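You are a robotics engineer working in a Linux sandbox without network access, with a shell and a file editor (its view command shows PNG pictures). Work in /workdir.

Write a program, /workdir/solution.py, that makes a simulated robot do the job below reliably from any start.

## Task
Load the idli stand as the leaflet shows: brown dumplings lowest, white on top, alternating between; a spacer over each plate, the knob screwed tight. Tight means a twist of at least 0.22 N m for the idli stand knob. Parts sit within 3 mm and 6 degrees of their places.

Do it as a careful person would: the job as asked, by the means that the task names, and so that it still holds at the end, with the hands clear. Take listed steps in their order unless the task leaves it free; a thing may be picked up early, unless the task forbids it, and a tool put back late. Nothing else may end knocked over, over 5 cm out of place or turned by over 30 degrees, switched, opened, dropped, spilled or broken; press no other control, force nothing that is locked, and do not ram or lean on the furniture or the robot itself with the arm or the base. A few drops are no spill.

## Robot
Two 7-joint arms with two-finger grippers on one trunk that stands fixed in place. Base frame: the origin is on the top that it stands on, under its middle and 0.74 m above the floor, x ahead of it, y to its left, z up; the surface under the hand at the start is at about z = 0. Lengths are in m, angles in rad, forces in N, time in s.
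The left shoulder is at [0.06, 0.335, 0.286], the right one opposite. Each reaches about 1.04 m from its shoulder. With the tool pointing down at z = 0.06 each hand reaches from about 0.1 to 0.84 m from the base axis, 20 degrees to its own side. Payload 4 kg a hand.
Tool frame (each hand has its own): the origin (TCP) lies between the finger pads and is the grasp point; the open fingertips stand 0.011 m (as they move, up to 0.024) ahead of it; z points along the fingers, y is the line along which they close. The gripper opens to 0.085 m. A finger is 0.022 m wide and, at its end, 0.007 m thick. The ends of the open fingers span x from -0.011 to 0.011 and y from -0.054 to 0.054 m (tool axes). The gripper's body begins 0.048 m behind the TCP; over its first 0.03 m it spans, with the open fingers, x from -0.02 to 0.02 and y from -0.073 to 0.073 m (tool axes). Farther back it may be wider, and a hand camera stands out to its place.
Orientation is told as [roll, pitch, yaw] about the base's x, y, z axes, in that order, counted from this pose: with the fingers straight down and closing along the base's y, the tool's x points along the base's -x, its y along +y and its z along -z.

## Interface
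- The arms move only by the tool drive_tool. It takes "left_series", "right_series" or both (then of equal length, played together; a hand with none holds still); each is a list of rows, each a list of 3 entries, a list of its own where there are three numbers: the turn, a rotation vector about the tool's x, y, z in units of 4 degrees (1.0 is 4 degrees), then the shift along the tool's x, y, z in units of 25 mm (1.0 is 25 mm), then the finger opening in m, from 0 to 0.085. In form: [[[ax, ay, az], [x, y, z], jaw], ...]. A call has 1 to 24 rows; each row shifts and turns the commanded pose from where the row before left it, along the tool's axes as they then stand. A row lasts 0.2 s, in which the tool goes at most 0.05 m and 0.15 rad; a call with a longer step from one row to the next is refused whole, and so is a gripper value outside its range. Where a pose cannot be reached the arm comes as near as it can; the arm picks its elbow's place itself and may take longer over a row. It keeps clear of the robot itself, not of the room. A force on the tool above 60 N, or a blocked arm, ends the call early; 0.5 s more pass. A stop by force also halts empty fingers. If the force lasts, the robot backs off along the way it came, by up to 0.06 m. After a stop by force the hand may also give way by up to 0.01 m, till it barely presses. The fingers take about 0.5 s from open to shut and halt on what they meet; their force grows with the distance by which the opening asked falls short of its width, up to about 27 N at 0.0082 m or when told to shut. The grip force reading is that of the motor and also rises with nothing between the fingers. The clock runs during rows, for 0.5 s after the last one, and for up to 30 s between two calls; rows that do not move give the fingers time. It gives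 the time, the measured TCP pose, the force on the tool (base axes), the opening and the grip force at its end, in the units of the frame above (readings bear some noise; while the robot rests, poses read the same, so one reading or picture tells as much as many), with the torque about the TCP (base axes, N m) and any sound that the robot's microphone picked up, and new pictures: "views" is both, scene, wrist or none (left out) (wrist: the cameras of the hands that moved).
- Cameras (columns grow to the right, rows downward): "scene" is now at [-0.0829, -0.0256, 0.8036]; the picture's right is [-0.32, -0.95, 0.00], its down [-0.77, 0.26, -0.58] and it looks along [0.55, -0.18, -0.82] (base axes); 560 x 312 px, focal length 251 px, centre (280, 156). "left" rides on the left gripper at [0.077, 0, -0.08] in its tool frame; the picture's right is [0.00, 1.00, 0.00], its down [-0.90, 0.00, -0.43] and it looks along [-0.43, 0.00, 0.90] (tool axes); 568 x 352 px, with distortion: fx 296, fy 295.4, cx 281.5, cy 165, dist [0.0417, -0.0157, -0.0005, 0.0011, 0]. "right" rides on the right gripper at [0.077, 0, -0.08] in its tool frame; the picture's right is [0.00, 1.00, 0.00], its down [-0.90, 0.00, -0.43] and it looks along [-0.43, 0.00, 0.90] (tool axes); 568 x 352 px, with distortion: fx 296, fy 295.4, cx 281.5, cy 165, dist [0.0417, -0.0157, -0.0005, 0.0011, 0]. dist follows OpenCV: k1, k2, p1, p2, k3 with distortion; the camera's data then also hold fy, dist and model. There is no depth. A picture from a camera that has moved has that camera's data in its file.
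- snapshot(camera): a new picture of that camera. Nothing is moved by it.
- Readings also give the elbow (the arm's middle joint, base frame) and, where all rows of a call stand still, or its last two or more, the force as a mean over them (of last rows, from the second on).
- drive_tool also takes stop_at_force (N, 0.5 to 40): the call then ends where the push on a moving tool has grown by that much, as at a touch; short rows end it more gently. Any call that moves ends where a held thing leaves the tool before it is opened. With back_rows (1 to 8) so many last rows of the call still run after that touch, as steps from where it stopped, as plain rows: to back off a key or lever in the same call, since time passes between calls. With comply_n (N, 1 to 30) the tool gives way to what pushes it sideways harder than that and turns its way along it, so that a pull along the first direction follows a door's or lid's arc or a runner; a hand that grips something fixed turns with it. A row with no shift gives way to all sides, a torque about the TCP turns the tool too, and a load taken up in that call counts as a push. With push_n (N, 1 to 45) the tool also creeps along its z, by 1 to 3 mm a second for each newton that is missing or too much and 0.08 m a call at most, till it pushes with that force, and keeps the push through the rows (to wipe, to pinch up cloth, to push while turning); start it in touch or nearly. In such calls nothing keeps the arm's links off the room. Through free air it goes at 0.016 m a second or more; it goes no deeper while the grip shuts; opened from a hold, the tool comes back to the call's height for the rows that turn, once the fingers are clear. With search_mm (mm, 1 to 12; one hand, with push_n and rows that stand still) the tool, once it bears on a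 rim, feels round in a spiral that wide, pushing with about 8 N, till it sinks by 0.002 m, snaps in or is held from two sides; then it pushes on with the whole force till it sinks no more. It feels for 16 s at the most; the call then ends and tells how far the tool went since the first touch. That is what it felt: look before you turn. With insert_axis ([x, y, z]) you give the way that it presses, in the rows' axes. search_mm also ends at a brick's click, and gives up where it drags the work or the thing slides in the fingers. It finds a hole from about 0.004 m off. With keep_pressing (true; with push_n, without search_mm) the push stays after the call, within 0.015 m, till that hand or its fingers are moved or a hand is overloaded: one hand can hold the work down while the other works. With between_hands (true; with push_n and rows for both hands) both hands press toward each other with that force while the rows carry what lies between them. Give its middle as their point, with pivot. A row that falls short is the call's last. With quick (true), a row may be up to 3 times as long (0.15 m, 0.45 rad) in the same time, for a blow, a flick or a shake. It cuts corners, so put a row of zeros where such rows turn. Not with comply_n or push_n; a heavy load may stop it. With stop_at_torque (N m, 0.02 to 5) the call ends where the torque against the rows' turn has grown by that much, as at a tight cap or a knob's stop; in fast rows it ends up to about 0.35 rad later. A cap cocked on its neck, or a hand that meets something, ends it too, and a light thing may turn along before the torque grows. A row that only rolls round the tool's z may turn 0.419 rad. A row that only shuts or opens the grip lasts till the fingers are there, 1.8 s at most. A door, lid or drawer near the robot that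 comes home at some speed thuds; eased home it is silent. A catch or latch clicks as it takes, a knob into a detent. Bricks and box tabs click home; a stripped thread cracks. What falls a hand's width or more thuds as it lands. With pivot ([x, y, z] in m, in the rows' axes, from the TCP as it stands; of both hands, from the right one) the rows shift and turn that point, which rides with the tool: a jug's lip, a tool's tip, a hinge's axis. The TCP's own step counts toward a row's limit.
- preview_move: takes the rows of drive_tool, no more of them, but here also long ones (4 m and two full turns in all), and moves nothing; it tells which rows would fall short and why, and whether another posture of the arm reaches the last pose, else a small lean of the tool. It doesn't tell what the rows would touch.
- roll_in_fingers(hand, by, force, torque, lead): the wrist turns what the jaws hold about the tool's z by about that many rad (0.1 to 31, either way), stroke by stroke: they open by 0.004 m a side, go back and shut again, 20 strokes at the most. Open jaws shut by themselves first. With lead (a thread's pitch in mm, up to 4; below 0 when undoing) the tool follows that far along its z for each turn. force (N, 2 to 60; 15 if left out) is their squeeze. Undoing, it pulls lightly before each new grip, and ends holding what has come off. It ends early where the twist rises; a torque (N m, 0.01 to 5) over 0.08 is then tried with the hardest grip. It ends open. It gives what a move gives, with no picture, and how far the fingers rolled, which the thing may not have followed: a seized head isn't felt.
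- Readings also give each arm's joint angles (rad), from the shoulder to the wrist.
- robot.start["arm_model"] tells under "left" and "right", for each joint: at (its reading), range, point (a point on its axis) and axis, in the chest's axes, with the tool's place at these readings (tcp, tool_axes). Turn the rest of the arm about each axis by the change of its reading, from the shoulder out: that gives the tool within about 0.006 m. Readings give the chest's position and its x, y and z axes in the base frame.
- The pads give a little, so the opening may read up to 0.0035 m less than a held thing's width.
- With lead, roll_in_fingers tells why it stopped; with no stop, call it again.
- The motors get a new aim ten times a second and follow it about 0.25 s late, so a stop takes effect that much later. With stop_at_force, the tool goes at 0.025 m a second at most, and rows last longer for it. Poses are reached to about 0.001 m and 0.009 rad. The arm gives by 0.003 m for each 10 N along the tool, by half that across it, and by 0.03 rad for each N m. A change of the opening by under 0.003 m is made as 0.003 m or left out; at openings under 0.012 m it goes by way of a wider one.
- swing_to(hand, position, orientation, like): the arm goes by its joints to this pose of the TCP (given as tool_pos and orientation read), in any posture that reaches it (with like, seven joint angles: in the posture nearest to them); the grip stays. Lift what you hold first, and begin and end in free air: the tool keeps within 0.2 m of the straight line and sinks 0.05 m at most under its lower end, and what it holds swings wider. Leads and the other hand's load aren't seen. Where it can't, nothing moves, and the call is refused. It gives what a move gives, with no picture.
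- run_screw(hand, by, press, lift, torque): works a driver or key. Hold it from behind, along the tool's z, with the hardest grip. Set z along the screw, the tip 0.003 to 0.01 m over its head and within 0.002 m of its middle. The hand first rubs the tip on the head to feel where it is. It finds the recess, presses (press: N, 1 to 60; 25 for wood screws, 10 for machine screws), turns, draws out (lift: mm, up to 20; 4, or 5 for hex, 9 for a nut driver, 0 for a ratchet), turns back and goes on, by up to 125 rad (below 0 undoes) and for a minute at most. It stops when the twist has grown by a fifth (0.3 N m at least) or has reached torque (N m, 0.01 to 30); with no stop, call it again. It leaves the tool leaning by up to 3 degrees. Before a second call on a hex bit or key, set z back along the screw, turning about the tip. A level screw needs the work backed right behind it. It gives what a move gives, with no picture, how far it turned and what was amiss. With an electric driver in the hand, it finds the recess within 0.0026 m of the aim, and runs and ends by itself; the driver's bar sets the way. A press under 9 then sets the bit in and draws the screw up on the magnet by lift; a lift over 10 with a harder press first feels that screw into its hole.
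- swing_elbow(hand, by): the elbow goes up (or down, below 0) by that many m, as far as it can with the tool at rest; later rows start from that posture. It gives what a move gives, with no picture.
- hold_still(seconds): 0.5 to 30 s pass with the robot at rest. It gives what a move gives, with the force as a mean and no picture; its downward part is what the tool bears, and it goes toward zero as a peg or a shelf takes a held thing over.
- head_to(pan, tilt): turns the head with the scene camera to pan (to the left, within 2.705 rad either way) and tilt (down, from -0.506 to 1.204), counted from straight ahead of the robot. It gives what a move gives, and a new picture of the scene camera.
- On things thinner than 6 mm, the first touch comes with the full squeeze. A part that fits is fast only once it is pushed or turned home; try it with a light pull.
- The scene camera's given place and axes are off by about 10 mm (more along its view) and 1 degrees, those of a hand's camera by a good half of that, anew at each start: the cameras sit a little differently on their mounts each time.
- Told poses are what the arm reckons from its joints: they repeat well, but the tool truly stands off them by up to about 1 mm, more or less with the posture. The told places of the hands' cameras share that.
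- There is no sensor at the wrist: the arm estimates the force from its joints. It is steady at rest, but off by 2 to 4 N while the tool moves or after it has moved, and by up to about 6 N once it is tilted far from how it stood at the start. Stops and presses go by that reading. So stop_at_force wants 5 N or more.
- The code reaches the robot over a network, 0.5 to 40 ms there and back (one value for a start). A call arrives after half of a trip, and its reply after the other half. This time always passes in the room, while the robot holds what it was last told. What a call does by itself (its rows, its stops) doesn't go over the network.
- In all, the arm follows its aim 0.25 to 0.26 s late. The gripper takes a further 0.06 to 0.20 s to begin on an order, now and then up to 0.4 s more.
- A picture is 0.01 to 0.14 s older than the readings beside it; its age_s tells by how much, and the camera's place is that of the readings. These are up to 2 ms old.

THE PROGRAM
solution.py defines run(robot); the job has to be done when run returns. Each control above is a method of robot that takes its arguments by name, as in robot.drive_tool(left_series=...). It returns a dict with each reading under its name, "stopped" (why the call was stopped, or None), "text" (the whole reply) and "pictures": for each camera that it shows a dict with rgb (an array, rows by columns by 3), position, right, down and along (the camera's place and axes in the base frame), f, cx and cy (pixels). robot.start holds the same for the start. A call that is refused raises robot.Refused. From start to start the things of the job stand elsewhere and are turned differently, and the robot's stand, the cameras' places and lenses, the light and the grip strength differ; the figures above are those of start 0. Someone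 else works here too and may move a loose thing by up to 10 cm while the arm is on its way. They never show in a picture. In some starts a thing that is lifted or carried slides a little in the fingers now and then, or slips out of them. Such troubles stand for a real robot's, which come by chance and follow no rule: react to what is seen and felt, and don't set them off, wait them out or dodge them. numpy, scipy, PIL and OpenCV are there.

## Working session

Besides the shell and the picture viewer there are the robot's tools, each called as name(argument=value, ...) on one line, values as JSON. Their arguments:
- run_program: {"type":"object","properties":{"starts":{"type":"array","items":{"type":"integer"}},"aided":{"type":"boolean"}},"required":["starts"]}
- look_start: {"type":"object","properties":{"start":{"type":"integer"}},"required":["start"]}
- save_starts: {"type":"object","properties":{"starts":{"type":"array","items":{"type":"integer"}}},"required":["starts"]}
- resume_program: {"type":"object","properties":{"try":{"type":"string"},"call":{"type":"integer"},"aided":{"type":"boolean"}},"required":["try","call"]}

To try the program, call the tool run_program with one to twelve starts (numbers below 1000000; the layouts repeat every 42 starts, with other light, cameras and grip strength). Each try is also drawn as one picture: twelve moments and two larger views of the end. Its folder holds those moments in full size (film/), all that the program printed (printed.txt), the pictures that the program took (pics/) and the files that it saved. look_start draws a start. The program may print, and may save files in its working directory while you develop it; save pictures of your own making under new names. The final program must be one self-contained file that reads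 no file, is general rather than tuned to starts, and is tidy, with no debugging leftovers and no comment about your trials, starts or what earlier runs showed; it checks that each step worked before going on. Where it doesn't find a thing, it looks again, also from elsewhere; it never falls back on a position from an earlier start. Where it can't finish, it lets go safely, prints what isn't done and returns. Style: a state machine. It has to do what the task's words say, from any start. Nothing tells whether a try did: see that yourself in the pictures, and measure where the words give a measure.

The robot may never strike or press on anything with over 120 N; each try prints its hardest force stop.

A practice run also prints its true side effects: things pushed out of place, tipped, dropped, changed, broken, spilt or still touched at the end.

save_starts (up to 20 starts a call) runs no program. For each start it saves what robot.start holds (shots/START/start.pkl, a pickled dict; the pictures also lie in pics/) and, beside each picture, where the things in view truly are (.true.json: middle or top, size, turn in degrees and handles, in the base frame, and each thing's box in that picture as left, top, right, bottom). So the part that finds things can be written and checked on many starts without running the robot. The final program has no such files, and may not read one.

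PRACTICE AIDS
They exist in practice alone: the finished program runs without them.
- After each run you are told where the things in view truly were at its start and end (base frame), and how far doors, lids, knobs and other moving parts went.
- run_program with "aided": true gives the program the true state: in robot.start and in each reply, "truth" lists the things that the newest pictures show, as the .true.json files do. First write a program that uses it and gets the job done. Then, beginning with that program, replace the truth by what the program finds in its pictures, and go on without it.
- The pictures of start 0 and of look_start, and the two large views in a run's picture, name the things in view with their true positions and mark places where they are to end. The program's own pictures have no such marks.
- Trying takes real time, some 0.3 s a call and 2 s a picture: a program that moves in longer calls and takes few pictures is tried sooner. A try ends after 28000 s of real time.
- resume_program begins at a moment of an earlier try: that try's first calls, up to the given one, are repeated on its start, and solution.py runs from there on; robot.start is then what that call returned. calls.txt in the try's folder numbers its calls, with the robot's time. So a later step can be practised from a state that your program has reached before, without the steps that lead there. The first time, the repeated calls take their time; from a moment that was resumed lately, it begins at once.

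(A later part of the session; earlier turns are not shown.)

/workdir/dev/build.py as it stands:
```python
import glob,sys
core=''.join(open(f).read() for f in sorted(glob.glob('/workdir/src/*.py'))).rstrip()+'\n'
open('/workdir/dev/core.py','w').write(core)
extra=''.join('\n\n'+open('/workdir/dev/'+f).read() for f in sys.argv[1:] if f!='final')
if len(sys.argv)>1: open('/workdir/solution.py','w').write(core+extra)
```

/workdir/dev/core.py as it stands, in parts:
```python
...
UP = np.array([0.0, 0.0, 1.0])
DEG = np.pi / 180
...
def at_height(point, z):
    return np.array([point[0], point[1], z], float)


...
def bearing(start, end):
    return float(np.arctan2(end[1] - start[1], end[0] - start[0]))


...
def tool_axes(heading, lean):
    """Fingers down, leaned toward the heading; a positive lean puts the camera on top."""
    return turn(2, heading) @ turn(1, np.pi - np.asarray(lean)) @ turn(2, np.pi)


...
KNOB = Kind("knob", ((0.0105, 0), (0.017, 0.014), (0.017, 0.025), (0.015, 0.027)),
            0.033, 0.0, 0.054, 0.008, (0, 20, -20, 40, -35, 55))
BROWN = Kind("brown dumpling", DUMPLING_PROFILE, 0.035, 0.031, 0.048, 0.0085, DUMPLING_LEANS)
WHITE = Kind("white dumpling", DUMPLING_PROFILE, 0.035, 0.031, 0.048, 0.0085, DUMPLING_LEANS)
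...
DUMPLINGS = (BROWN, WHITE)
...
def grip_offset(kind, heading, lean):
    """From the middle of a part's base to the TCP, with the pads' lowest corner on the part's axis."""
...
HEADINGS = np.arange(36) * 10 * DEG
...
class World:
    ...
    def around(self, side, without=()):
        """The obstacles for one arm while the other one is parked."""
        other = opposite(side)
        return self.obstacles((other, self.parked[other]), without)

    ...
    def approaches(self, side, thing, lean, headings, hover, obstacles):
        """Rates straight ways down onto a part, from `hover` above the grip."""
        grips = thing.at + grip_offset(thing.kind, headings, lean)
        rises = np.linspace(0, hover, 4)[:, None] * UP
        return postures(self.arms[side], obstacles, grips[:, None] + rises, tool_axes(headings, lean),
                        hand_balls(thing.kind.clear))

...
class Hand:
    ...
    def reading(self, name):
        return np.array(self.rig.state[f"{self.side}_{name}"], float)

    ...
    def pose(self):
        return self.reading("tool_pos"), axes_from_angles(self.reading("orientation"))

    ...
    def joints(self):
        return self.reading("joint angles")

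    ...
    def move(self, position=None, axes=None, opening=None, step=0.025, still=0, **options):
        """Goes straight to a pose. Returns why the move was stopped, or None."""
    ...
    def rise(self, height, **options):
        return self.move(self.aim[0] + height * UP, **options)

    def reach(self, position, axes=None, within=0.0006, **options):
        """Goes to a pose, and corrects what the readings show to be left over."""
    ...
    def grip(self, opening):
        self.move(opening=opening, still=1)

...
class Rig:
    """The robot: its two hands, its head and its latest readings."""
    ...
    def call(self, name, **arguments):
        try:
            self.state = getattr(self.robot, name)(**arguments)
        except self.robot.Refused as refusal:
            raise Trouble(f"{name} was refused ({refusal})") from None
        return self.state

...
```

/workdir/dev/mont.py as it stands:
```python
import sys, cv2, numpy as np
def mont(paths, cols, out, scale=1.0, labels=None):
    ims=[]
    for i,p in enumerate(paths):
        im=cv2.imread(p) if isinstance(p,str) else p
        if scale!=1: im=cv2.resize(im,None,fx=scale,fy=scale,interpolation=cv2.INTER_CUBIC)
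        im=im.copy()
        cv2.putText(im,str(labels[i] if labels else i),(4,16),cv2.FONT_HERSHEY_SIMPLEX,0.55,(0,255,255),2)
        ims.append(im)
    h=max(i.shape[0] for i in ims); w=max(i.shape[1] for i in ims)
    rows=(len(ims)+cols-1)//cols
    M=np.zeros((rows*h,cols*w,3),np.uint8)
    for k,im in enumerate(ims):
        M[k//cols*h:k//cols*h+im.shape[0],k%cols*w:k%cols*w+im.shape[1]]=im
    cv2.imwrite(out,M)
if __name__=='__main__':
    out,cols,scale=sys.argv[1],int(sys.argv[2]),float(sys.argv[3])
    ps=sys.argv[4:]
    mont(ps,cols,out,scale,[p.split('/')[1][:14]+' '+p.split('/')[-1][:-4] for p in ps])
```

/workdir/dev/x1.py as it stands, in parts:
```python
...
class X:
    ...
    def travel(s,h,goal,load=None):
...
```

run_program(starts=[22], aided=true)

```text
start 22: the program crashed; ended at 354 s after 222 calls; force stops 0; side effects: idli dumpling5 broken; picture: runs/012_start22/film.png
truly, at the start (base frame, m): idli stand foot middle [0.441, 0.159, 0.081], turned 78.0 degrees; idli plate middle [0.745, 0.066, 0.013], turned -178.0 degrees; brass spacer middle [0.515, -0.029, 0.009], turned 19.0 degrees; ragi dumpling middle [0.406, -0.028, 0.021], turned -173.0 degrees; ragi dumpling middle [0.348, -0.104, 0.021], turned -136.0 degrees; ragi dumpling middle [0.289, -0.18, 0.021], turned -99.0 degrees; ragi dumpling middle [0.204, -0.054, 0.021], turned -62.0 degrees; idli plate middle [0.684, -0.146, 0.013], turned -159.0 degrees; brass spacer middle [0.593, 0.126, 0.009], turned -103.0 degrees; ragi dumpling middle [0.424, -0.163, 0.021], turned -25.0 degrees; rice dumpling middle [0.339, -0.036, 0.021], turned 12.0 degrees; ragi dumpling middle [0.28, -0.113, 0.021], turned 49.0 degrees; rice dumpling middle [0.221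, -0.189, 0.021], turned 86.0 degrees; idli plate middle [1.002, -0.066, 0.013], turned 168.0 degrees; brass spacer middle [0.219, 0.102, 0.009], turned -108.0 degrees; rice dumpling middle [0.415, -0.095, 0.021], turned 123.0 degrees
truly, at the end (base frame, m): idli stand foot middle [0.441, 0.159, 0.081], turned 83.0 degrees; idli plate middle [0.441, 0.158, 0.035], turned -176.0 degrees; brass spacer middle [0.44, 0.159, 0.057], turned 62.0 degrees; ragi dumpling middle [0.406, -0.028, 0.021], turned -173.0 degrees; ragi dumpling middle [0.479, 0.128, 0.129], turned -126.0 degrees; ragi dumpling middle [0.204, -0.054, 0.021], turned -62.0 degrees; idli plate middle [0.441, 0.159, 0.079], turned -132.0 degrees; brass spacer middle [0.441, 0.159, 0.101], turned -69.0 degrees; ragi dumpling middle [0.424, -0.163, 0.021], turned -25.0 degrees; rice dumpling middle [0.408, 0.123, 0.129], turned 83.0 degrees; ragi dumpling middle [0.28, -0.113, 0.021], turned 49.0 degrees; rice dumpling middle [0.221, -0.189, 0.021], turned 86.0 degrees; idli plate middle [0.441, 0.159, 0.123], turned -85.0 degrees; rice dumpling middle [0.47, 0.193, 0.129], turned -140.0 degrees; rice dumpling middle [0.356, -0.171, 0.021], turned 160.0 degrees; rice dumpling middle [0.271, -0.045, 0.021], turned -163.0 degrees
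48  -0.1045  0.0397] F [ 1.2 -0.3  0. ] w 0.0311 3.5  
  lifted   [ 0.348  -0.1037  0.1301] F [ 1.3 -0.8 -1.6] w 0.0311 3.2  
  in hand [-1.  -0.3 -0.3] 0
  down     [0.4803 0.1273 0.1482] F [-0.2  0.   0.4] w 0.0311 3.1  
  before [ 2.8 -2.4  2.5] 0
  after  [ 2.8 -1.4  1.5] 0 r 0.049
white dumpling right lean 20 bite 0.0125 dx -0.005 zb 0.005
  grip     [ 0.415  -0.0927  0.0422] F [1.  0.9 0.3] w 0.0308 3.8  
  lifted   [ 0.4146 -0.0926  0.1326] F [ 0.5 -1.4 -1.8] w 0.0308 3.8  
  in hand [ 0.4 -0.5 -0.4] 0
  down     [0.4641 0.1929 0.1527] F [ 0.9 -0.1  0.2] w 0.0308 3.7  
  before [-4.6 -1.2  4.5] 0
  after  [-1.6 -0.2  1.5] 0 r 0.0448
brown dumpling right lean 40 bite 0.0115 dx 0.0 zb 0.004
  grip     [ 0.2896 -0.174   0.0406] F [ 0.4 -0.2  1.3] w 0.0315 2.3  
  lifted   [ 0.2889 -0.1743  0.1307] F [ 0.   0.1 -1.2] w 0.0315 2.1  
  in hand [ 0.1 -0.5  0.9] 0
  down     [0.399  0.189  0.1505] F [ 1.5 -0.6 -0.8] w 0.0315 2.4  
  before [-0.8  0.4  3.5] 0
  after  [-0.8  0.4  2.5] 0 r 0.0469
white dumpling right lean -20 bite 0.0125 dx 0.007 zb 0.008
  grip     [ 0.3384 -0.0343  0.0418] F [-0.2 -1.  -0.7] w 0.0311 0.0 stopped in row 2 (right hand): the held thing left the tool; the commanded pose is now the measured one 
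  lifted   [ 0.3382 -0.0343  0.1324] F [ 0.4  0.  -1.7] w 0.0311 0.4  
  in hand [-0.2 -0.1 -0.2] 0
  down     [0.4029 0.1223 0.1554] F [ 0.6 -1.   0. ] w 0.0311 1.1  
  before [-6.4 -1.8  7.5] 0
  after  [-3.4 -0.8  2.5] 0 r 0.0488
knob [0.282  0.1925 0.    ]
knob [0.2815 0.1745 0.    ]
knob [0.2805 0.173  0.    ]
  grip     [0.2804 0.1729 0.0307] F [ 0.8 -0.3 -0.2] w 0.0357 41.7  
  lifted   [0.2806 0.1734 0.1211] F [ 0.8 -0.3 -0.8] w 0.0357 41.0  
Traceback (most recent call last):
  File "solution.py", line 955, in run
    x.pick(K,o,true=False); x.travel(o.side,o.place_joints,K); u=x.near(x.snap(o.side,'over_knob'),P)
                            ~~~~~~~~^^^^^^^^^^^^^^^^^^^^^^^^^
  File "solution.py", line 877, in travel
    H.swing(q)
    ~~~~~~~^^^
  File "solution.py", line 805, in swing
    raise Trouble(f"the {self.side} arm's swing was stopped ({reply['stopped']})")
<run_path>.Trouble: the right arm's swing was stopped (stopped (right hand): the held thing left the tool; the commanded pose is now the measured one)
```

```bash
cd /workdir; R=runs/012_start22; grep -n -i -E "lost|left the|moved|^plate|^spacer|dumpling" $R/printed.txt | cut -c1-150; tail -8 $R/calls.txt | cut -c1-250; ls $R | tail -22 | tr '\n' ' '
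```

```text
1:plate right 47 [0.745 0.066 0.   ]
9:spacer right 40 [ 0.515 -0.029  0.   ]
15:plate right 40 [ 0.684 -0.146  0.   ]
21:spacer right 40 [0.593 0.126 0.   ]
29:plate right 61 [ 1.002 -0.066  0.   ]
37:spacer right 40 [0.219 0.102 0.   ]
45:brown dumpling right lean 0 bite 0.0125 dx 0.004 zb 0.0035
52:white dumpling right lean 20 bite 0.0125 dx -0.005 zb 0.005
59:brown dumpling right lean 40 bite 0.0115 dx 0.0 zb 0.004
66:white dumpling right lean -20 bite 0.0125 dx 0.007 zb 0.008
67:  grip     [ 0.3384 -0.0343  0.0418] F [-0.2 -1.  -0.7] w 0.0311 0.0 stopped in row 2 (right hand): the held thing left the tool; the commanded pos
91:<run_path>.Trouble: the right arm's swing was stopped (stopped (right hand): the held thing left the tool; the commanded pose is now the measured o
215 344.9 s snapshot
216 346.1 s drive_tool
217 347.9 s drive_tool
218 349.2 s drive_tool
219 350.9 s drive_tool
220 350.9 s snapshot
221 352.4 s swing_to
222 353.8 s swing_to
038_seat_d.png 039_done_d.png 040_pre_brown.png 041_held_brown.png 042_over_d.png 043_seat_d.png 044_done_d.png 045_pre_white.png 046_held_white.png 047_over_d.png 048_seat_d.png 049_done_d.png 050_knob_top.png 051_pre_knob.png 052_held_knob.png calls.txt film film.png pics pics.pkl printed.txt solution.py 
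```

View /workdir/runs/012_start22/film.png

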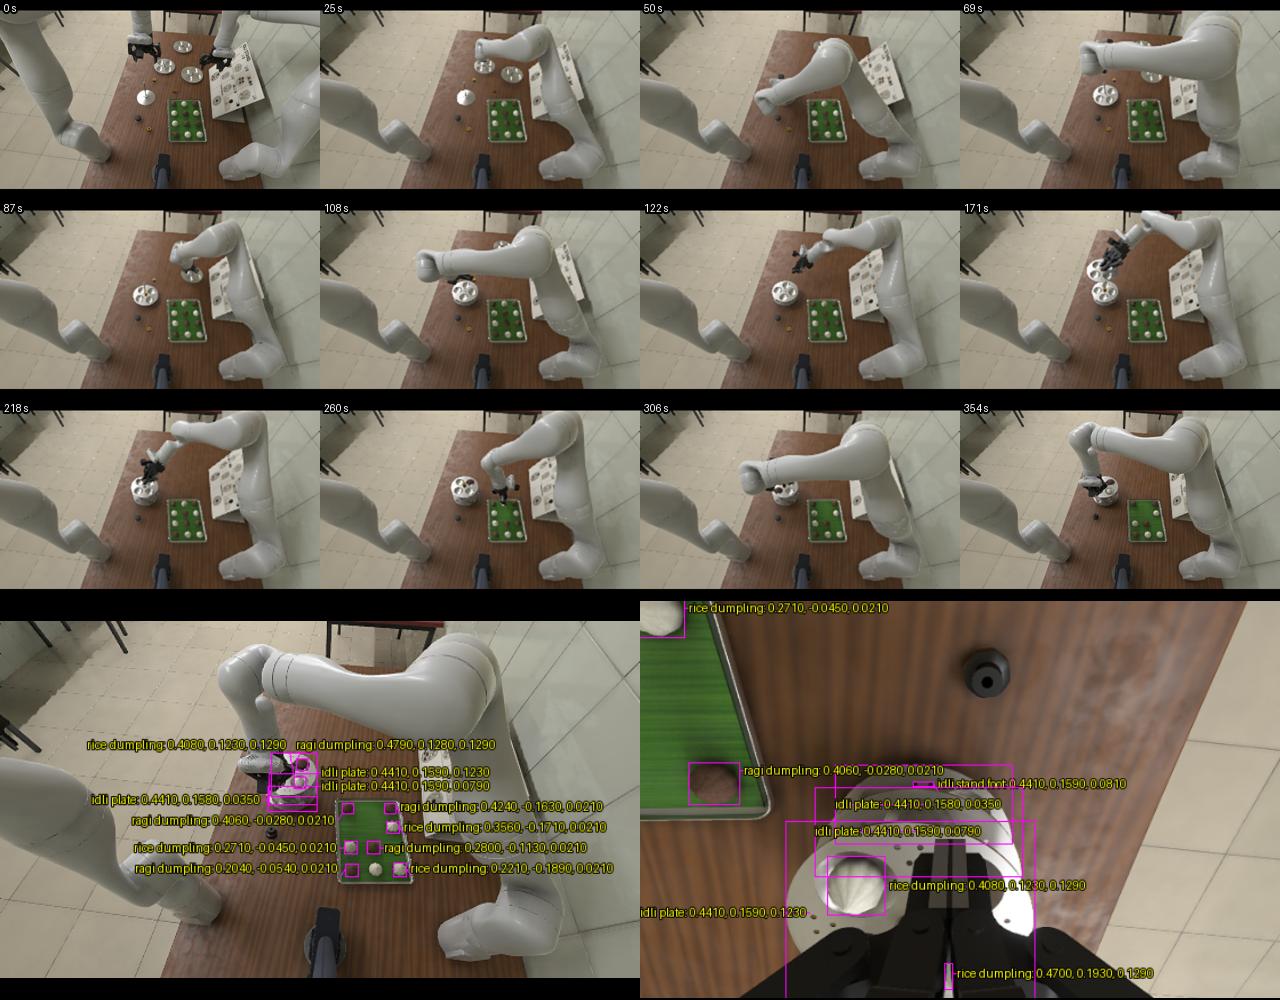

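```bash
cd /workdir; python3 - <<'E'
import pickle,numpy as np,sys
sys.path.insert(0,'dev')
from core import *
for R in ('011','012'):
    P=pickle.load(open(f'runs/{R}_start22/pics.pkl','rb')); K=list(P)
    for i,k in enumerate(K):
        if 'held_brown' in k or 'held_white' in k:
            p,A=P[k]['pose']; 
            f=lambda kk,z:min([t for t in P[kk]['truth'] if 'dumpling' in t['name']],key=lambda t:np.linalg.norm(np.array(t['centre'])-[p[0],p[1],z]))
            t0=f(K[i-1],0.02); t=f(k,0.11)
            print(R,k,t0['centre'],t0['size'],t0['yaw'],t['yaw'],'rel',round((np.degrees(np.arctan2(A[1,1],A[0,1]))-t0['yaw'])%180),P[k]['width'])
E
cat > dev/x1b.py <<'E'
def run(robot):
    np.set_printoptions(precision=4,suppress=True)
    x=X(robot); W=x.W; H=x.rig.hands['right']
    object.__setattr__(BROWN,'bite',0.0125); object.__setattr__(WHITE,'bite',0.0125)
    D=[t for t in W.loose if t.kind in DUMPLINGS]
    for i,t in enumerate(D):
        ob=W.around('right',[t]); pk=W.approaches('right',t,0.,HEADINGS,0.09,ob)
        j=np.unravel_index(pk.cost.argmin(),pk.cost.shape); x.travel('right',pk.joints[j]); hd=HEADINGS[j[0]]
        G=t.at+grip_offset(t.kind,hd,0.)
        H.reach(G+0.03*UP,opening=0.048); H.reach(G,step=0.008)
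        out=[]
        seq=np.arange(0.041-0.001*(i%3),0.0295 if i<6 else 0.021,-0.003)
        for w in seq:
            st=H.move(opening=w,still=2); out.append(f"{w*1000:.0f}:{H.width*1000:.1f}/{H.reading('grasp_force'):.1f}{'!' if st else ''}")
        print(i,t.kind.name[0],t.at[:2],'rel',round((hd/DEG+90-t.yaw/DEG)%180),' '.join(out))
        H.grip(0.048); H.rise(0.09)
E
python3 dev/build.py x1.py x1b.py
```

```text
011 011_held_brown [0.348, -0.104, 0.021] [0.037, 0.037, 0.033] -136.0 -135.0 rel 26 0.0311
011 017_held_brown [0.406, -0.028, 0.021] [0.037, 0.037, 0.033] -173.0 -173.0 rel 163 0.0304
011 023_held_brown [0.204, -0.054, 0.021] [0.037, 0.037, 0.033] -62.0 -62.0 rel 32 0.0311
011 029_held_brown [0.424, -0.163, 0.021] [0.037, 0.037, 0.033] -25.0 -25.0 rel 35 0.0311
011 045_held_brown [0.28, -0.113, 0.021] [0.037, 0.037, 0.033] 49.0 50.0 rel 61 0.0315
011 051_held_white [0.415, -0.095, 0.021] [0.037, 0.037, 0.033] 123.0 124.0 rel 117 0.0315
011 057_held_brown [0.289, -0.18, 0.021] [0.037, 0.037, 0.033] -99.0 -96.0 rel 79 0.0315
011 063_held_white [0.339, -0.036, 0.021] [0.037, 0.037, 0.033] 12.0 12.0 rel 8 0.0311
012 031_held_brown [0.348, -0.104, 0.021] [0.037, 0.037, 0.033] -136.0 -136.0 rel 6 0.0311
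012 036_held_white [0.415, -0.095, 0.021] [0.037, 0.037, 0.033] 123.0 123.0 rel 57 0.0308
012 041_held_brown [0.289, -0.18, 0.021] [0.037, 0.037, 0.033] -99.0 -99.0 rel 99 0.0315
012 046_held_white [0.339, -0.036, 0.021] [0.037, 0.037, 0.033] 12.0 13.0 rel 18 0.0311
```

run_program(starts=[22], aided=true)

```text
start 22: the program crashed; ended at 147 s after 78 calls; force stops 0; side effects: idli dumpling2 broken; idli dumpling6 broken; picture: runs/013_start22/film.png
truly, at the start (base frame, m): idli stand foot middle [0.441, 0.159, 0.081], turned 78.0 degrees; idli plate middle [0.745, 0.066, 0.013], turned -178.0 degrees; brass spacer middle [0.515, -0.029, 0.009], turned 19.0 degrees; ragi dumpling middle [0.406, -0.028, 0.021], turned -173.0 degrees; ragi dumpling middle [0.348, -0.104, 0.021], turned -136.0 degrees; ragi dumpling middle [0.289, -0.18, 0.021], turned -99.0 degrees; ragi dumpling middle [0.204, -0.054, 0.021], turned -62.0 degrees; idli plate middle [0.684, -0.146, 0.013], turned -159.0 degrees; brass spacer middle [0.593, 0.126, 0.009], turned -103.0 degrees; ragi dumpling middle [0.424, -0.163, 0.021], turned -25.0 degrees; rice dumpling middle [0.339, -0.036, 0.021], turned 12.0 degrees; ragi dumpling middle [0.28, -0.113, 0.021], turned 49.0 degrees; rice dumpling middle [0.221, -0.189, 0.021], turned 86.0 degrees; idli plate middle [1.002, -0.066, 0.013], turned 168.0 degrees; brass spacer middle [0.219, 0.102, 0.009], turned -108.0 degrees; rice dumpling middle [0.415, -0.095, 0.021], turned 123.0 degrees
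truly, at the end (base frame, m): idli stand foot middle [0.441, 0.159, 0.081], turned 78.0 degrees; idli plate middle [0.745, 0.066, 0.013], turned -178.0 degrees; brass spacer middle [0.515, -0.029, 0.009], turned 19.0 degrees; ragi dumpling middle [0.406, -0.028, 0.021], turned -174.0 degrees; ragi dumpling middle [0.347, -0.104, 0.021], turned -135.0 degrees; ragi dumpling middle [0.288, -0.18, 0.021], turned -98.0 degrees; ragi dumpling middle [0.203, -0.054, 0.021], turned -62.0 degrees; idli plate middle [0.684, -0.146, 0.013], turned -159.0 degrees; brass spacer middle [0.593, 0.126, 0.009], turned -103.0 degrees; ragi dumpling middle [0.424, -0.163, 0.021], turned -25.0 degrees; rice dumpling middle [0.339, -0.036, 0.021], turned 12.0 degrees; ragi dumpling middle [0.28, -0.113, 0.021], turned 49.0 degrees; rice dumpling middle [0.221, -0.189, 0.021], turned 86.0 degrees; idli plate middle [1.002, -0.066, 0.013], turned 168.0 degrees; brass spacer middle [0.219, 0.102, 0.009], turned -108.0 degrees; rice dumpling middle [0.415, -0.095, 0.021], turned 123.0 degrees
0 b [ 0.406 -0.028] rel 163 41:41.3/0.0 38:38.1/0.1 35:35.3/0.1 32:31.5/1.8
1 b [ 0.348 -0.104] rel 16 40:40.3/0.1 37:37.4/0.0 34:34.7/0.8 31:30.8/3.0
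2 b [ 0.289 -0.18 ] rel 89 39:39.5/0.1 36:36.4/0.0 33:32.9/2.3 30:30.4/0.0!
3 b [ 0.204 -0.054] rel 62 41:41.3/0.0 38:38.5/0.1 35:35.7/0.5 32:31.5/2.9
4 b [ 0.424 -0.163] rel 5 40:39.9/0.1 37:37.1/0.0 34:32.9/2.5 31:31.5/3.7!
5 w [ 0.339 -0.036] rel 148 39:39.5/0.0 36:36.4/0.0 33:32.9/1.8 30:30.8/3.3
6 b [ 0.28  -0.113] rel 11 41:41.3/0.1 38:38.5/0.1 35:35.7/0.4 32:31.1/3.1 29:29.7/5.2 26:26.9/0.9! 23:23.1/5.2
Traceback (most recent call last):
  File "solution.py", line 931, in run
    H.reach(G+0.03*UP,opening=0.048); H.reach(G,step=0.008)
                                      ~~~~~~~^^^^^^^^^^^^^^
  File "solution.py", line 790, in reach
    raise Trouble(f"the {self.side} hand did not get there ({stopped or 'out of reach'})")
<run_path>.Trouble: the right hand did not get there (out of reach)
```

```bash
cd /workdir; R=runs/012_start22; head -44 $R/printed.txt | cut -c1-125 | grep -v -E "grip|lifted"; python3 - <<'E'
import pickle
P=pickle.load(open('/workdir/runs/012_start22/pics.pkl','rb'))
for k in P:
    print(k,[(t['centre'][:2],t['yaw']) for t in P[k]['truth'] if 'foot' in t['name']],[t['yaw'] for t in P[k]['truth'] if 'plate' in t['name'] and abs(t['centre'][0]-0.44)<0.02]) if 'done' in k or 'tip' in k else 0
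E
sed -n 205,222p $R/calls.txt
```

```text
plate right 47 [0.745 0.066 0.   ]
  in hand [ 0.4 -0.3 -0. ] 0
  down     [0.4314 0.1594 0.1906] F [ 1.6 -1.4  0. ] w 0.0206 42.7 stopped in row 5 (right hand): the force on the tool chang
  search   [0.4297 0.1611 0.1106] F [ 1.5 -1.6 -1.6] w 0.0206 42.7  
  down     [0.4302 0.1603 0.0611] F [ 1.3 -2.2  0.1] w 0.0206 42.1 stopped in row 11 (right hand): the force on the tool chan
  placed [0.441 0.159 0.022] 179 0
spacer right 40 [ 0.515 -0.029  0.   ]
  in hand [-0.4  0.1 -0.5] 0
  down     [0.4339 0.1592 0.0764] F [ 2.1 -2.4  2.7] w 0.022 43.0  
  placed [0.44  0.16  0.048] 58 0
plate right 40 [ 0.684 -0.146  0.   ]
  in hand [ 0.4 -0.9  0.3] 0
  down     [0.4334 0.1619 0.1057] F [ 1.5 -1.1  0.2] w 0.0217 42.8 stopped in row 21 (right hand): the force on the tool chan
  placed [0.44  0.16  0.066] -135 0
spacer right 40 [0.593 0.126 0.   ]
  in hand [-0.8 -0.1 -0.1] 0
  down     [0.4438 0.1542 0.1801] F [ 1.1 -1.5 -0.5] w 0.022 42.9 stopped in row 6 (right hand): the force on the tool change
  search   [0.4428 0.1541 0.1202] F [ 1.1 -0.5  7. ] w 0.0217 42.4  
  down     [0.4428 0.1541 0.1202] F [ 0.8 -1.2  9.7] w 0.0217 43.3  
  placed [0.439 0.16  0.092] -70 0
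plate right 61 [ 1.002 -0.066  0.   ]
  in hand [ 0.8 -0.2  0.4] 1
  down     [0.45   0.1485 0.186 ] F [ 1.9 -2.4 -2.4] w 0.0213 42.9 stopped in row 6 (right hand): the force on the tool chang
  search   [0.4511 0.1479 0.1449] F [ 4.6 -6.5  4.9] w 0.0206 42.8  
  down     [0.4512 0.1483 0.1449] F [ 4.8 -5.9  7.2] w 0.0206 42.4  
  placed [0.441 0.159 0.11 ] -85 0
spacer right 40 [0.219 0.102 0.   ]
  in hand [ 0.4 -0.3 -0.1] 0
  down     [0.4449 0.1536 0.1805] F [ 2.1 -1.3 -0.7] w 0.0217 42.5 stopped in row 6 (right hand): the force on the tool chang
  search   [0.4436 0.1542 0.1648] F [ 1.8 -1.1  0.3] w 0.0217 42.7 stopped in row 3 (right hand): it sank and bears again, or
  down     [0.4437 0.1542 0.1648] F [ 1.3 -1.8  3.2] w 0.0217 42.5  
  placed [0.44  0.159 0.136] -159 0
003_tip_plate [([0.441, 0.159], 78.0)] [179.0]
004_done_plate [([0.44, 0.16], 78.0)] [179.0]
008_tip_space [([0.44, 0.16], 78.0)] [179.0]
009_done_space [([0.44, 0.16], 78.0)] [179.0]
013_tip_plate [([0.44, 0.16], 78.0)] [179.0, -136.0]
014_done_plate [([0.44, 0.16], 78.0)] [179.0, -135.0]
018_tip_space [([0.44, 0.16], 78.0)] [179.0, -135.0]
019_done_space [([0.44, 0.16], 80.0)] [-180.0, -135.0]
023_tip_plate [([0.44, 0.16], 80.0)] [-180.0, -135.0, -88.0]
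024_done_plate [([0.441, 0.159], 83.0)] [-176.0, -132.0, -85.0]
028_tip_space [([0.441, 0.159], 83.0)] [-176.0, -132.0, -85.0]
029_done_space [([0.441, 0.159], 83.0)] [-176.0, -132.0, -85.0]
034_done_d [([0.441, 0.159], 83.0)] [-176.0, -132.0, -85.0]
039_done_d [([0.441, 0.159], 83.0)] [-176.0, -132.0, -85.0]
044_done_d [([0.441, 0.159], 83.0)] [-176.0, -132.0, -85.0]
049_done_d [([0.441, 0.159], 83.0)] [-176.0, -132.0, -85.0]
205 337.8 s drive_tool
206 337.8 s snapshot
207 339.9 s swing_to
208 339.9 s snapshot
209 341.3 s drive_tool
210 341.3 s snapshot
211 341.4 s snapshot
212 342.4 s drive_tool
213 343.6 s swing_to
214 344.9 s swing_to
215 344.9 s snapshot
216 346.1 s drive_tool
217 347.9 s drive_tool
218 349.2 s drive_tool
219 350.9 s drive_tool
220 350.9 s snapshot
221 352.4 s swing_to
222 353.8 s swing_to
```

```bash
cd /workdir; cat > dev/x1b.py <<'E'
def run(robot):
    np.set_printoptions(precision=4,suppress=True)
    print(list(robot.start))
    st0=pickle.load(open('/workdir/shots/22/start.pkl','rb'))
    robot.start.setdefault('arm_model',st0['arm_model'])
    rig=Rig(robot); H=rig.hands['right']; n=[0]
    def rep(tag): st=rig.state; print(f'{tag:8s}',H.pose[0],'F',H.reading('ft_force'),'T',H.reading('wrist_torque'),'w',H.width,H.reading('grasp_force'),'q7',H.joints[6],'t',st['t'],[l for l in st['text'].split('\n') if not l.startswith(('left_','right_','chest','head','t:'))])
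    def snap(tag):
        r=robot.snapshot(camera='right'); cv2.imwrite(f'{n[0]:02d}_{tag}.png',r['pictures']['right']['rgb'][:,:,::-1]); n[0]+=1
        print('   ',[(t['centre'],t['yaw'],t['tilt']) for t in r['truth'] if 'foot' in t['name'] or 'plate' in t['name'] or 'knob' in t['name']])
    R=tool_axes(bearing([0.06,-0.33],[0.36,0.17]),0.); K=np.array([0.2805,0.173,0]); off=grip_offset(KNOB,0.,0.); S=np.array([0.441,0.159,0])
    H.reach(K+off+0.04*UP,R,opening=0.054); H.reach(K+off,step=0.008); H.grip(0); rep('grip')
    H.rise(0.18); rep('up'); H.reach(at_height(S,0.168)+off); rep('over'); snap('tip')
    H.rise(-0.02,step=0.003,stop_at_force=5); rep('touch'); print('base z',H.pose[0][2]-off[2]); snap('touch')
    H.move(still=2,push_n=6,search_mm=3); rep('search'); print('base z',H.pose[0][2]-off[2]); snap('search')
    for i in range(4):
        rig.call('roll_in_fingers',hand='right',by=25,force=15,torque=0.3,lead=1.25); rep('roll'); print('base z',H.pose[0][2]-off[2]); snap('roll')
E
python3 dev/build.py x1.py x1b.py
```

```text
(no output)
```

resume_program(try="012_start22", call=214, aided=true)

```text
start 22: the program ran to its end; ended at 603 s after 21 calls; force stops 0; side effects: idli dumpling5 broken; picture: runs/014_start22/film.png
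truly, at the start (base frame, m): idli stand foot middle [0.441, 0.159, 0.081], turned 78.0 degrees; idli plate middle [0.745, 0.066, 0.013], turned -178.0 degrees; brass spacer middle [0.515, -0.029, 0.009], turned 19.0 degrees; ragi dumpling middle [0.406, -0.028, 0.021], turned -173.0 degrees; ragi dumpling middle [0.348, -0.104, 0.021], turned -136.0 degrees; ragi dumpling middle [0.289, -0.18, 0.021], turned -99.0 degrees; ragi dumpling middle [0.204, -0.054, 0.021], turned -62.0 degrees; idli plate middle [0.684, -0.146, 0.013], turned -159.0 degrees; brass spacer middle [0.593, 0.126, 0.009], turned -103.0 degrees; ragi dumpling middle [0.424, -0.163, 0.021], turned -25.0 degrees; rice dumpling middle [0.339, -0.036, 0.021], turned 12.0 degrees; ragi dumpling middle [0.28, -0.113, 0.021], turned 49.0 degrees; rice dumpling middle [0.221, -0.189, 0.021], turned 86.0 degrees; idli plate middle [1.002, -0.066, 0.013], turned 168.0 degrees; brass spacer middle [0.219, 0.102, 0.009], turned -108.0 degrees; rice dumpling middle [0.415, -0.095, 0.021], turned 123.0 degrees
truly, at the end (base frame, m): idli stand foot middle [0.444, 0.155, 0.081], turned 83.0 degrees; idli plate middle [0.443, 0.155, 0.035], turned -177.0 degrees; brass spacer middle [0.443, 0.155, 0.057], turned 61.0 degrees; ragi dumpling middle [0.402, -0.03, 0.021], turned -171.0 degrees; ragi dumpling middle [0.479, 0.123, 0.129], turned -129.0 degrees; ragi dumpling middle [0.41, 0.187, 0.129], turned -14.0 degrees; ragi dumpling middle [0.204, -0.054, 0.021], turned -62.0 degrees; idli plate middle [0.443, 0.156, 0.079], turned -134.0 degrees; brass spacer middle [0.443, 0.155, 0.101], turned -71.0 degrees; ragi dumpling middle [0.424, -0.163, 0.021], turned -25.0 degrees; rice dumpling middle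 [0.409, 0.122, 0.129], turned 82.0 degrees; ragi dumpling middle [0.28, -0.113, 0.021], turned 49.0 degrees; rice dumpling middle [0.221, -0.189, 0.021], turned 86.0 degrees; idli plate middle [0.443, 0.156, 0.123], turned -88.0 degrees; brass spacer middle [0.443, 0.155, 0.145], turned 22.0 degrees; rice dumpling middle [0.474, 0.189, 0.129], turned -142.0 degrees
-2.4] T [0.05 0.24 0.09] w 0.0357 0.6 q7 0.176 t 357.2 ["right joints allow a turn about the tool's z of: [3.665, -3.84]"]
over     [0.4409 0.1593 0.1988] F [ 1.6 -0.6 -0.9] T [0.25 0.22 0.02] w 0.0357 32.8 q7 0.37 t 360.6 ["right joints allow a turn about the tool's z of: [3.665, -2.967]"]
    [([0.441, 0.159, 0.081], 83.0, 0), ([0.441, 0.158, 0.035], -176.0, 0), ([0.44, 0.159, 0.079], -132.0, 0), ([0.441, 0.159, 0.123], -85.0, 0)]
touch    [0.4405 0.1598 0.1778] F [ 0.6  0.  -1.2] T [0.23 0.21 0.08] w 0.0357 32.9 q7 0.379 t 362.7 ["right joints allow a turn about the tool's z of: [3.665, -2.967]"]
base z 0.14677545180905072
    [([0.441, 0.159, 0.081], 83.0, 0), ([0.441, 0.158, 0.035], -176.0, 0), ([0.44, 0.159, 0.079], -132.0, 0), ([0.441, 0.159, 0.123], -85.0, 0)]
search   [0.4426 0.155  0.1738] F [2.1 1.  3.9] T [0.22 0.1  0.03] w 0.0353 32.5 q7 0.374 t 380.1 ["right joints allow a turn about the tool's z of: [3.665, -3.142]", 'the right tool went since the first touch: [0.0022, -0.0045, 0.0]']
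base z 0.1427754518090507
    [([0.444, 0.155, 0.081], 83.0, 0), ([0.444, 0.155, 0.035], -177.0, 0), ([0.443, 0.155, 0.079], -133.0, 0), ([0.443, 0.155, 0.123], -86.0, 1)]
roll     [0.4425 0.1558 0.1712] F [ 0.1 -1.1 -0.6] T [ 0.3  -0.06  0.06] w 0.0217 43.1 q7 0.115 t 402.4 ['heard: thud', 'fingers rolled: 3.316', 'strokes: 2', 'stopped: the grip shut on nothing']
base z 0.1401754518090507
    [([0.444, 0.155, 0.081], 83.0, 0), ([0.444, 0.155, 0.035], -177.0, 0), ([0.444, 0.156, 0.079], -133.0, 0), ([0.444, 0.156, 0.123], -87.0, 0)]
roll     [0.4429 0.1567 0.1702] F [-0.4 -0.3 -0.1] T [ 0.21 -0.05  0.06] w 0.0325 0.1 q7 -2.943 t 463.3 ['fingers rolled: 15.708', 'strokes: 6']
base z 0.1391754518090507
    [([0.444, 0.155, 0.081], 83.0, 0), ([0.444, 0.155, 0.035], -177.0, 0), ([0.444, 0.155, 0.079], -133.0, 0), ([0.444, 0.155, 0.123], -87.0, 0)]
roll     [0.4429 0.1557 0.1698] F [ 1.4 -0.5 -0.7] T [0.1  0.26 0.  ] w 0.0318 0.0 q7 -2.812 t 533.2 ['fingers rolled: 15.533', 'strokes: 6']
base z 0.1387754518090507
    [([0.444, 0.155, 0.081], 83.0, 0), ([0.444, 0.155, 0.035], -177.0, 0), ([0.443, 0.156, 0.079], -134.0, 0), ([0.443, 0.156, 0.123], -88.0, 0)]
roll     [0.4424 0.1554 0.1707] F [ 0.2 -1.3 -1.1] T [0.25 0.15 0.11] w 0.0318 0.0 q7 -2.817 t 603.3 ['fingers rolled: 15.708', 'strokes: 6']
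base z 0.1396754518090507
    [([0.444, 0.155, 0.081], 83.0, 0), ([0.443, 0.155, 0.035], -177.0, 0), ([0.443, 0.156, 0.079], -134.0, 0), ([0.443, 0.156, 0.123], -88.0, 0)]
```

```bash
cd /workdir; R=runs/014_start22; head -4 $R/printed.txt | cut -c1-330; python3 dev/mont.py dev/m1.png 3 1 $R/00_* $R/01_* $R/02_* $R/03_* runs/012_start22/052* runs/012_start22/051*
```

```text
['stopped', 'text', 't', 'left_tool_pos', 'left_orientation', 'left_ft_force', 'left_wrist_torque', 'left_width', 'left_grasp_force', 'left_joint angles', 'left_elbow', 'right_tool_pos', 'right_orientation', 'right_ft_force', 'right_wrist_torque', 'right_width', 'right_grasp_force', 'right_joint angles', 'right_elbow', 'chest po
grip     [0.2804 0.1734 0.0308] F [ 0.5  0.1 -0.7] T [0.14 0.07 0.07] w 0.0353 43.0 q7 0.283 t 355.0 ["right joints allow a turn about the tool's z of: [3.665, -3.84]"]
up       [0.2803 0.1725 0.2107] F [ 1.1  0.1 -2.4] T [0.05 0.24 0.09] w 0.0357 0.6 q7 0.176 t 357.2 ["right joints allow a turn about the tool's z of: [3.665, -3.84]"]
over     [0.4409 0.1593 0.1988] F [ 1.6 -0.6 -0.9] T [0.25 0.22 0.02] w 0.0357 32.8 q7 0.37 t 360.6 ["right joints allow a turn about the tool's z of: [3.665, -2.967]"]
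```

View /workdir/dev/m1.png

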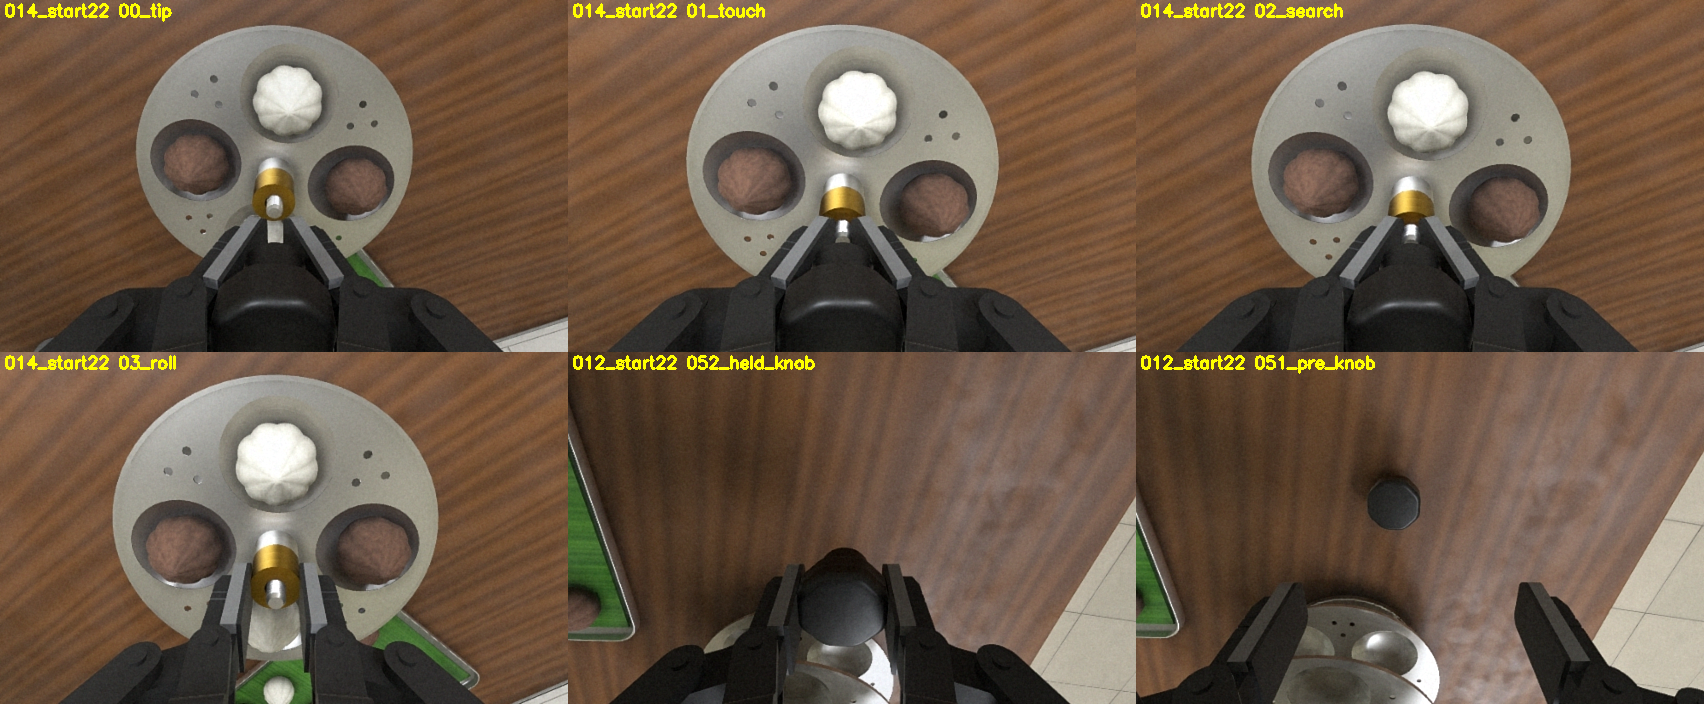

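```bash
cd /workdir; python3 - <<'E'
s=open('dev/x1b.py').read()
s=s.replace("    H.rise(0.18); rep('up');","""    for i in range(9):
        H.rise(0.02,step=0.01); print(H.pose[0][2],H.width,H.reading('grasp_force'),rig.state['t'],rig.state['stopped'])
    snap('up');""")
s=s.replace("for i in range(4):\n        rig.call","for i in range(2):\n        rig.call").replace("    print(list(robot.start))\n","    print('arm_model' in robot.start)\n")
s=s.replace("""if not l.startswith(('left_','right_','chest','head','t:'))""","""if not l.startswith(('left_','right_','chest','head','t:','right joints'))""")
s=s.replace("print('   ',[(t['centre'],t['yaw'],t['tilt']) for t in r['truth'] if 'foot' in t['name'] or 'plate' in t['name'] or 'knob' in t['name']])","print('   ',[(t['centre'][:2],t['yaw'],t['tilt']) for t in r['truth'] if 'foot' in t['name'] or 'knob' in t['name']],[t['yaw'] for t in r['truth'] if 'plate' in t['name']])")
open('dev/x1b.py','w').write(s)
E
python3 dev/build.py x1.py x1b.py
```

```text
(no output)
```

resume_program(try="012_start22", call=214, aided=true)

```text
start 22: the program ran to its end; ended at 510 s after 27 calls; force stops 0; side effects: idli dumpling5 broken; picture: runs/015_start22/film.png
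truly, at the start (base frame, m): idli stand foot middle [0.441, 0.159, 0.081], turned 78.0 degrees; idli plate middle [0.745, 0.066, 0.013], turned -178.0 degrees; brass spacer middle [0.515, -0.029, 0.009], turned 19.0 degrees; ragi dumpling middle [0.406, -0.028, 0.021], turned -173.0 degrees; ragi dumpling middle [0.348, -0.104, 0.021], turned -136.0 degrees; ragi dumpling middle [0.289, -0.18, 0.021], turned -99.0 degrees; ragi dumpling middle [0.204, -0.054, 0.021], turned -62.0 degrees; idli plate middle [0.684, -0.146, 0.013], turned -159.0 degrees; brass spacer middle [0.593, 0.126, 0.009], turned -103.0 degrees; ragi dumpling middle [0.424, -0.163, 0.021], turned -25.0 degrees; rice dumpling middle [0.339, -0.036, 0.021], turned 12.0 degrees; ragi dumpling middle [0.28, -0.113, 0.021], turned 49.0 degrees; rice dumpling middle [0.221, -0.189, 0.021], turned 86.0 degrees; idli plate middle [1.002, -0.066, 0.013], turned 168.0 degrees; brass spacer middle [0.219, 0.102, 0.009], turned -108.0 degrees; rice dumpling middle [0.415, -0.095, 0.021], turned 123.0 degrees
truly, at the end (base frame, m): idli stand foot middle [0.446, 0.143, 0.081], turned 63.0 degrees; idli plate middle [0.446, 0.143, 0.035], turned 164.0 degrees; ragi dumpling middle [0.406, -0.028, 0.021], turned -173.0 degrees; ragi dumpling middle [0.471, 0.101, 0.129], turned -146.0 degrees; ragi dumpling middle [0.423, 0.183, 0.129], turned -31.0 degrees; ragi dumpling middle [0.204, -0.054, 0.021], turned -62.0 degrees; idli plate middle [0.446, 0.143, 0.079], turned -152.0 degrees; ragi dumpling middle [0.424, -0.163, 0.021], turned -25.0 degrees; rice dumpling middle [0.405, 0.12, 0.129], turned 63.0 degrees; ragi dumpling middle [0.28, -0.113, 0.021], turned 49.0 degrees; rice dumpling middle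 [0.221, -0.189, 0.021], turned 86.0 degrees; idli plate middle [0.446, 0.142, 0.123], turned -105.0 degrees; brass spacer middle [0.446, 0.143, 0.145], turned -177.0 degrees; rice dumpling middle [0.488, 0.166, 0.129], turned -159.0 degrees; rice dumpling middle [0.356, -0.171, 0.021], turned 160.0 degrees; rice dumpling middle [0.271, -0.045, 0.021], turned -163.0 degrees
True
grip     [0.2804 0.1733 0.0312] F [ 0.4  0.  -1. ] T [0.22 0.04 0.05] w 0.0353 43.0 q7 0.281 t 354.5 []
0.0515 0.0353 42.2 355.4 None
0.0711 0.0353 42.4 356.6 None
0.0915 0.0353 42.7 357.7 None
0.1114 0.0353 42.8 358.8 None
0.1313 0.0353 43.3 359.8 None
0.1512 0.0353 42.2 360.7 None
0.1708 0.0353 43.0 361.6 None
0.1909 0.0353 42.2 362.6 None
0.2115 0.0353 42.6 363.5 None
    [([0.441, 0.159], 83.0, 0)] [-176.0, -132.0, -85.0]
over     [0.4407 0.1585 0.199 ] F [ 0.8 -0.7 -1.1] T [ 0.16  0.16 -0.04] w 0.0353 42.6 q7 0.372 t 367.1 []
    [([0.441, 0.159], 83.0, 0)] [-176.0, -132.0, -85.0]
touch    [0.441  0.1584 0.1937] F [-0.2 -1.  -0.3] T [ 0.3  -0.04  0.02] w 0.0353 42.4 q7 0.374 t 368.6 ["stopped in row 5 (right hand): the force on the tool changed by as much as was asked; the commanded pose now lies on the row's line, as far along as the tool got"]
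base z 0.16267545180905071
    [([0.441, 0.159], 83.0, 0)] [-176.0, -132.0, -85.0]
search   [0.44   0.1577 0.1927] F [-1.2  4.4  6. ] T [ 0.4  -0.09  0.04] w 0.0353 42.6 q7 0.38 t 385.8 ['the right tool went since the first touch: [-0.0011, -0.0008, -0.001]']
base z 0.1616754518090507
    [([0.442, 0.16], 83.0, 0)] [-176.0, -132.0, -85.0]
roll     [0.4454 0.1433 0.1925] F [ 1.1 -1.8 -0.7] T [0.43 0.1  0.03] w 0.0514 0.2 q7 -2.911 t 449.4 ['fingers rolled: 15.882', 'strokes: 6']
base z 0.1614754518090507
    [([0.446, 0.143], 63.0, 0)] [164.0, -152.0, -105.0]
roll     [0.4461 0.1439 0.1908] F [ 0.  -0.8 -0.2] T [0.17 0.13 0.11] w 0.0514 0.0 q7 -2.789 t 510.0 ['fingers rolled: 12.392', 'strokes: 5']
base z 0.1597754518090507
    [([0.446, 0.143], 63.0, 0)] [164.0, -152.0, -105.0]
```

```bash
cd /workdir; R=runs/015_start22; ls $R $R/film; python3 dev/mont.py dev/m1.png 3 1 $R/0[1-5]_*.png
```

```text
runs/015_start22:
00_up.png
01_tip.png
02_touch.png
03_search.png
04_roll.png
05_roll.png
calls.txt
film
film.png
pics
printed.txt
solution.py

runs/015_start22/film:
00_344s.png
01_344s.png
02_363s.png
03_363s.png
04_386s.png
05_386s.png
06_449s.png
07_449s.png
08_510s.png
09_510s.png
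10_510s.png
11_510s.png
```

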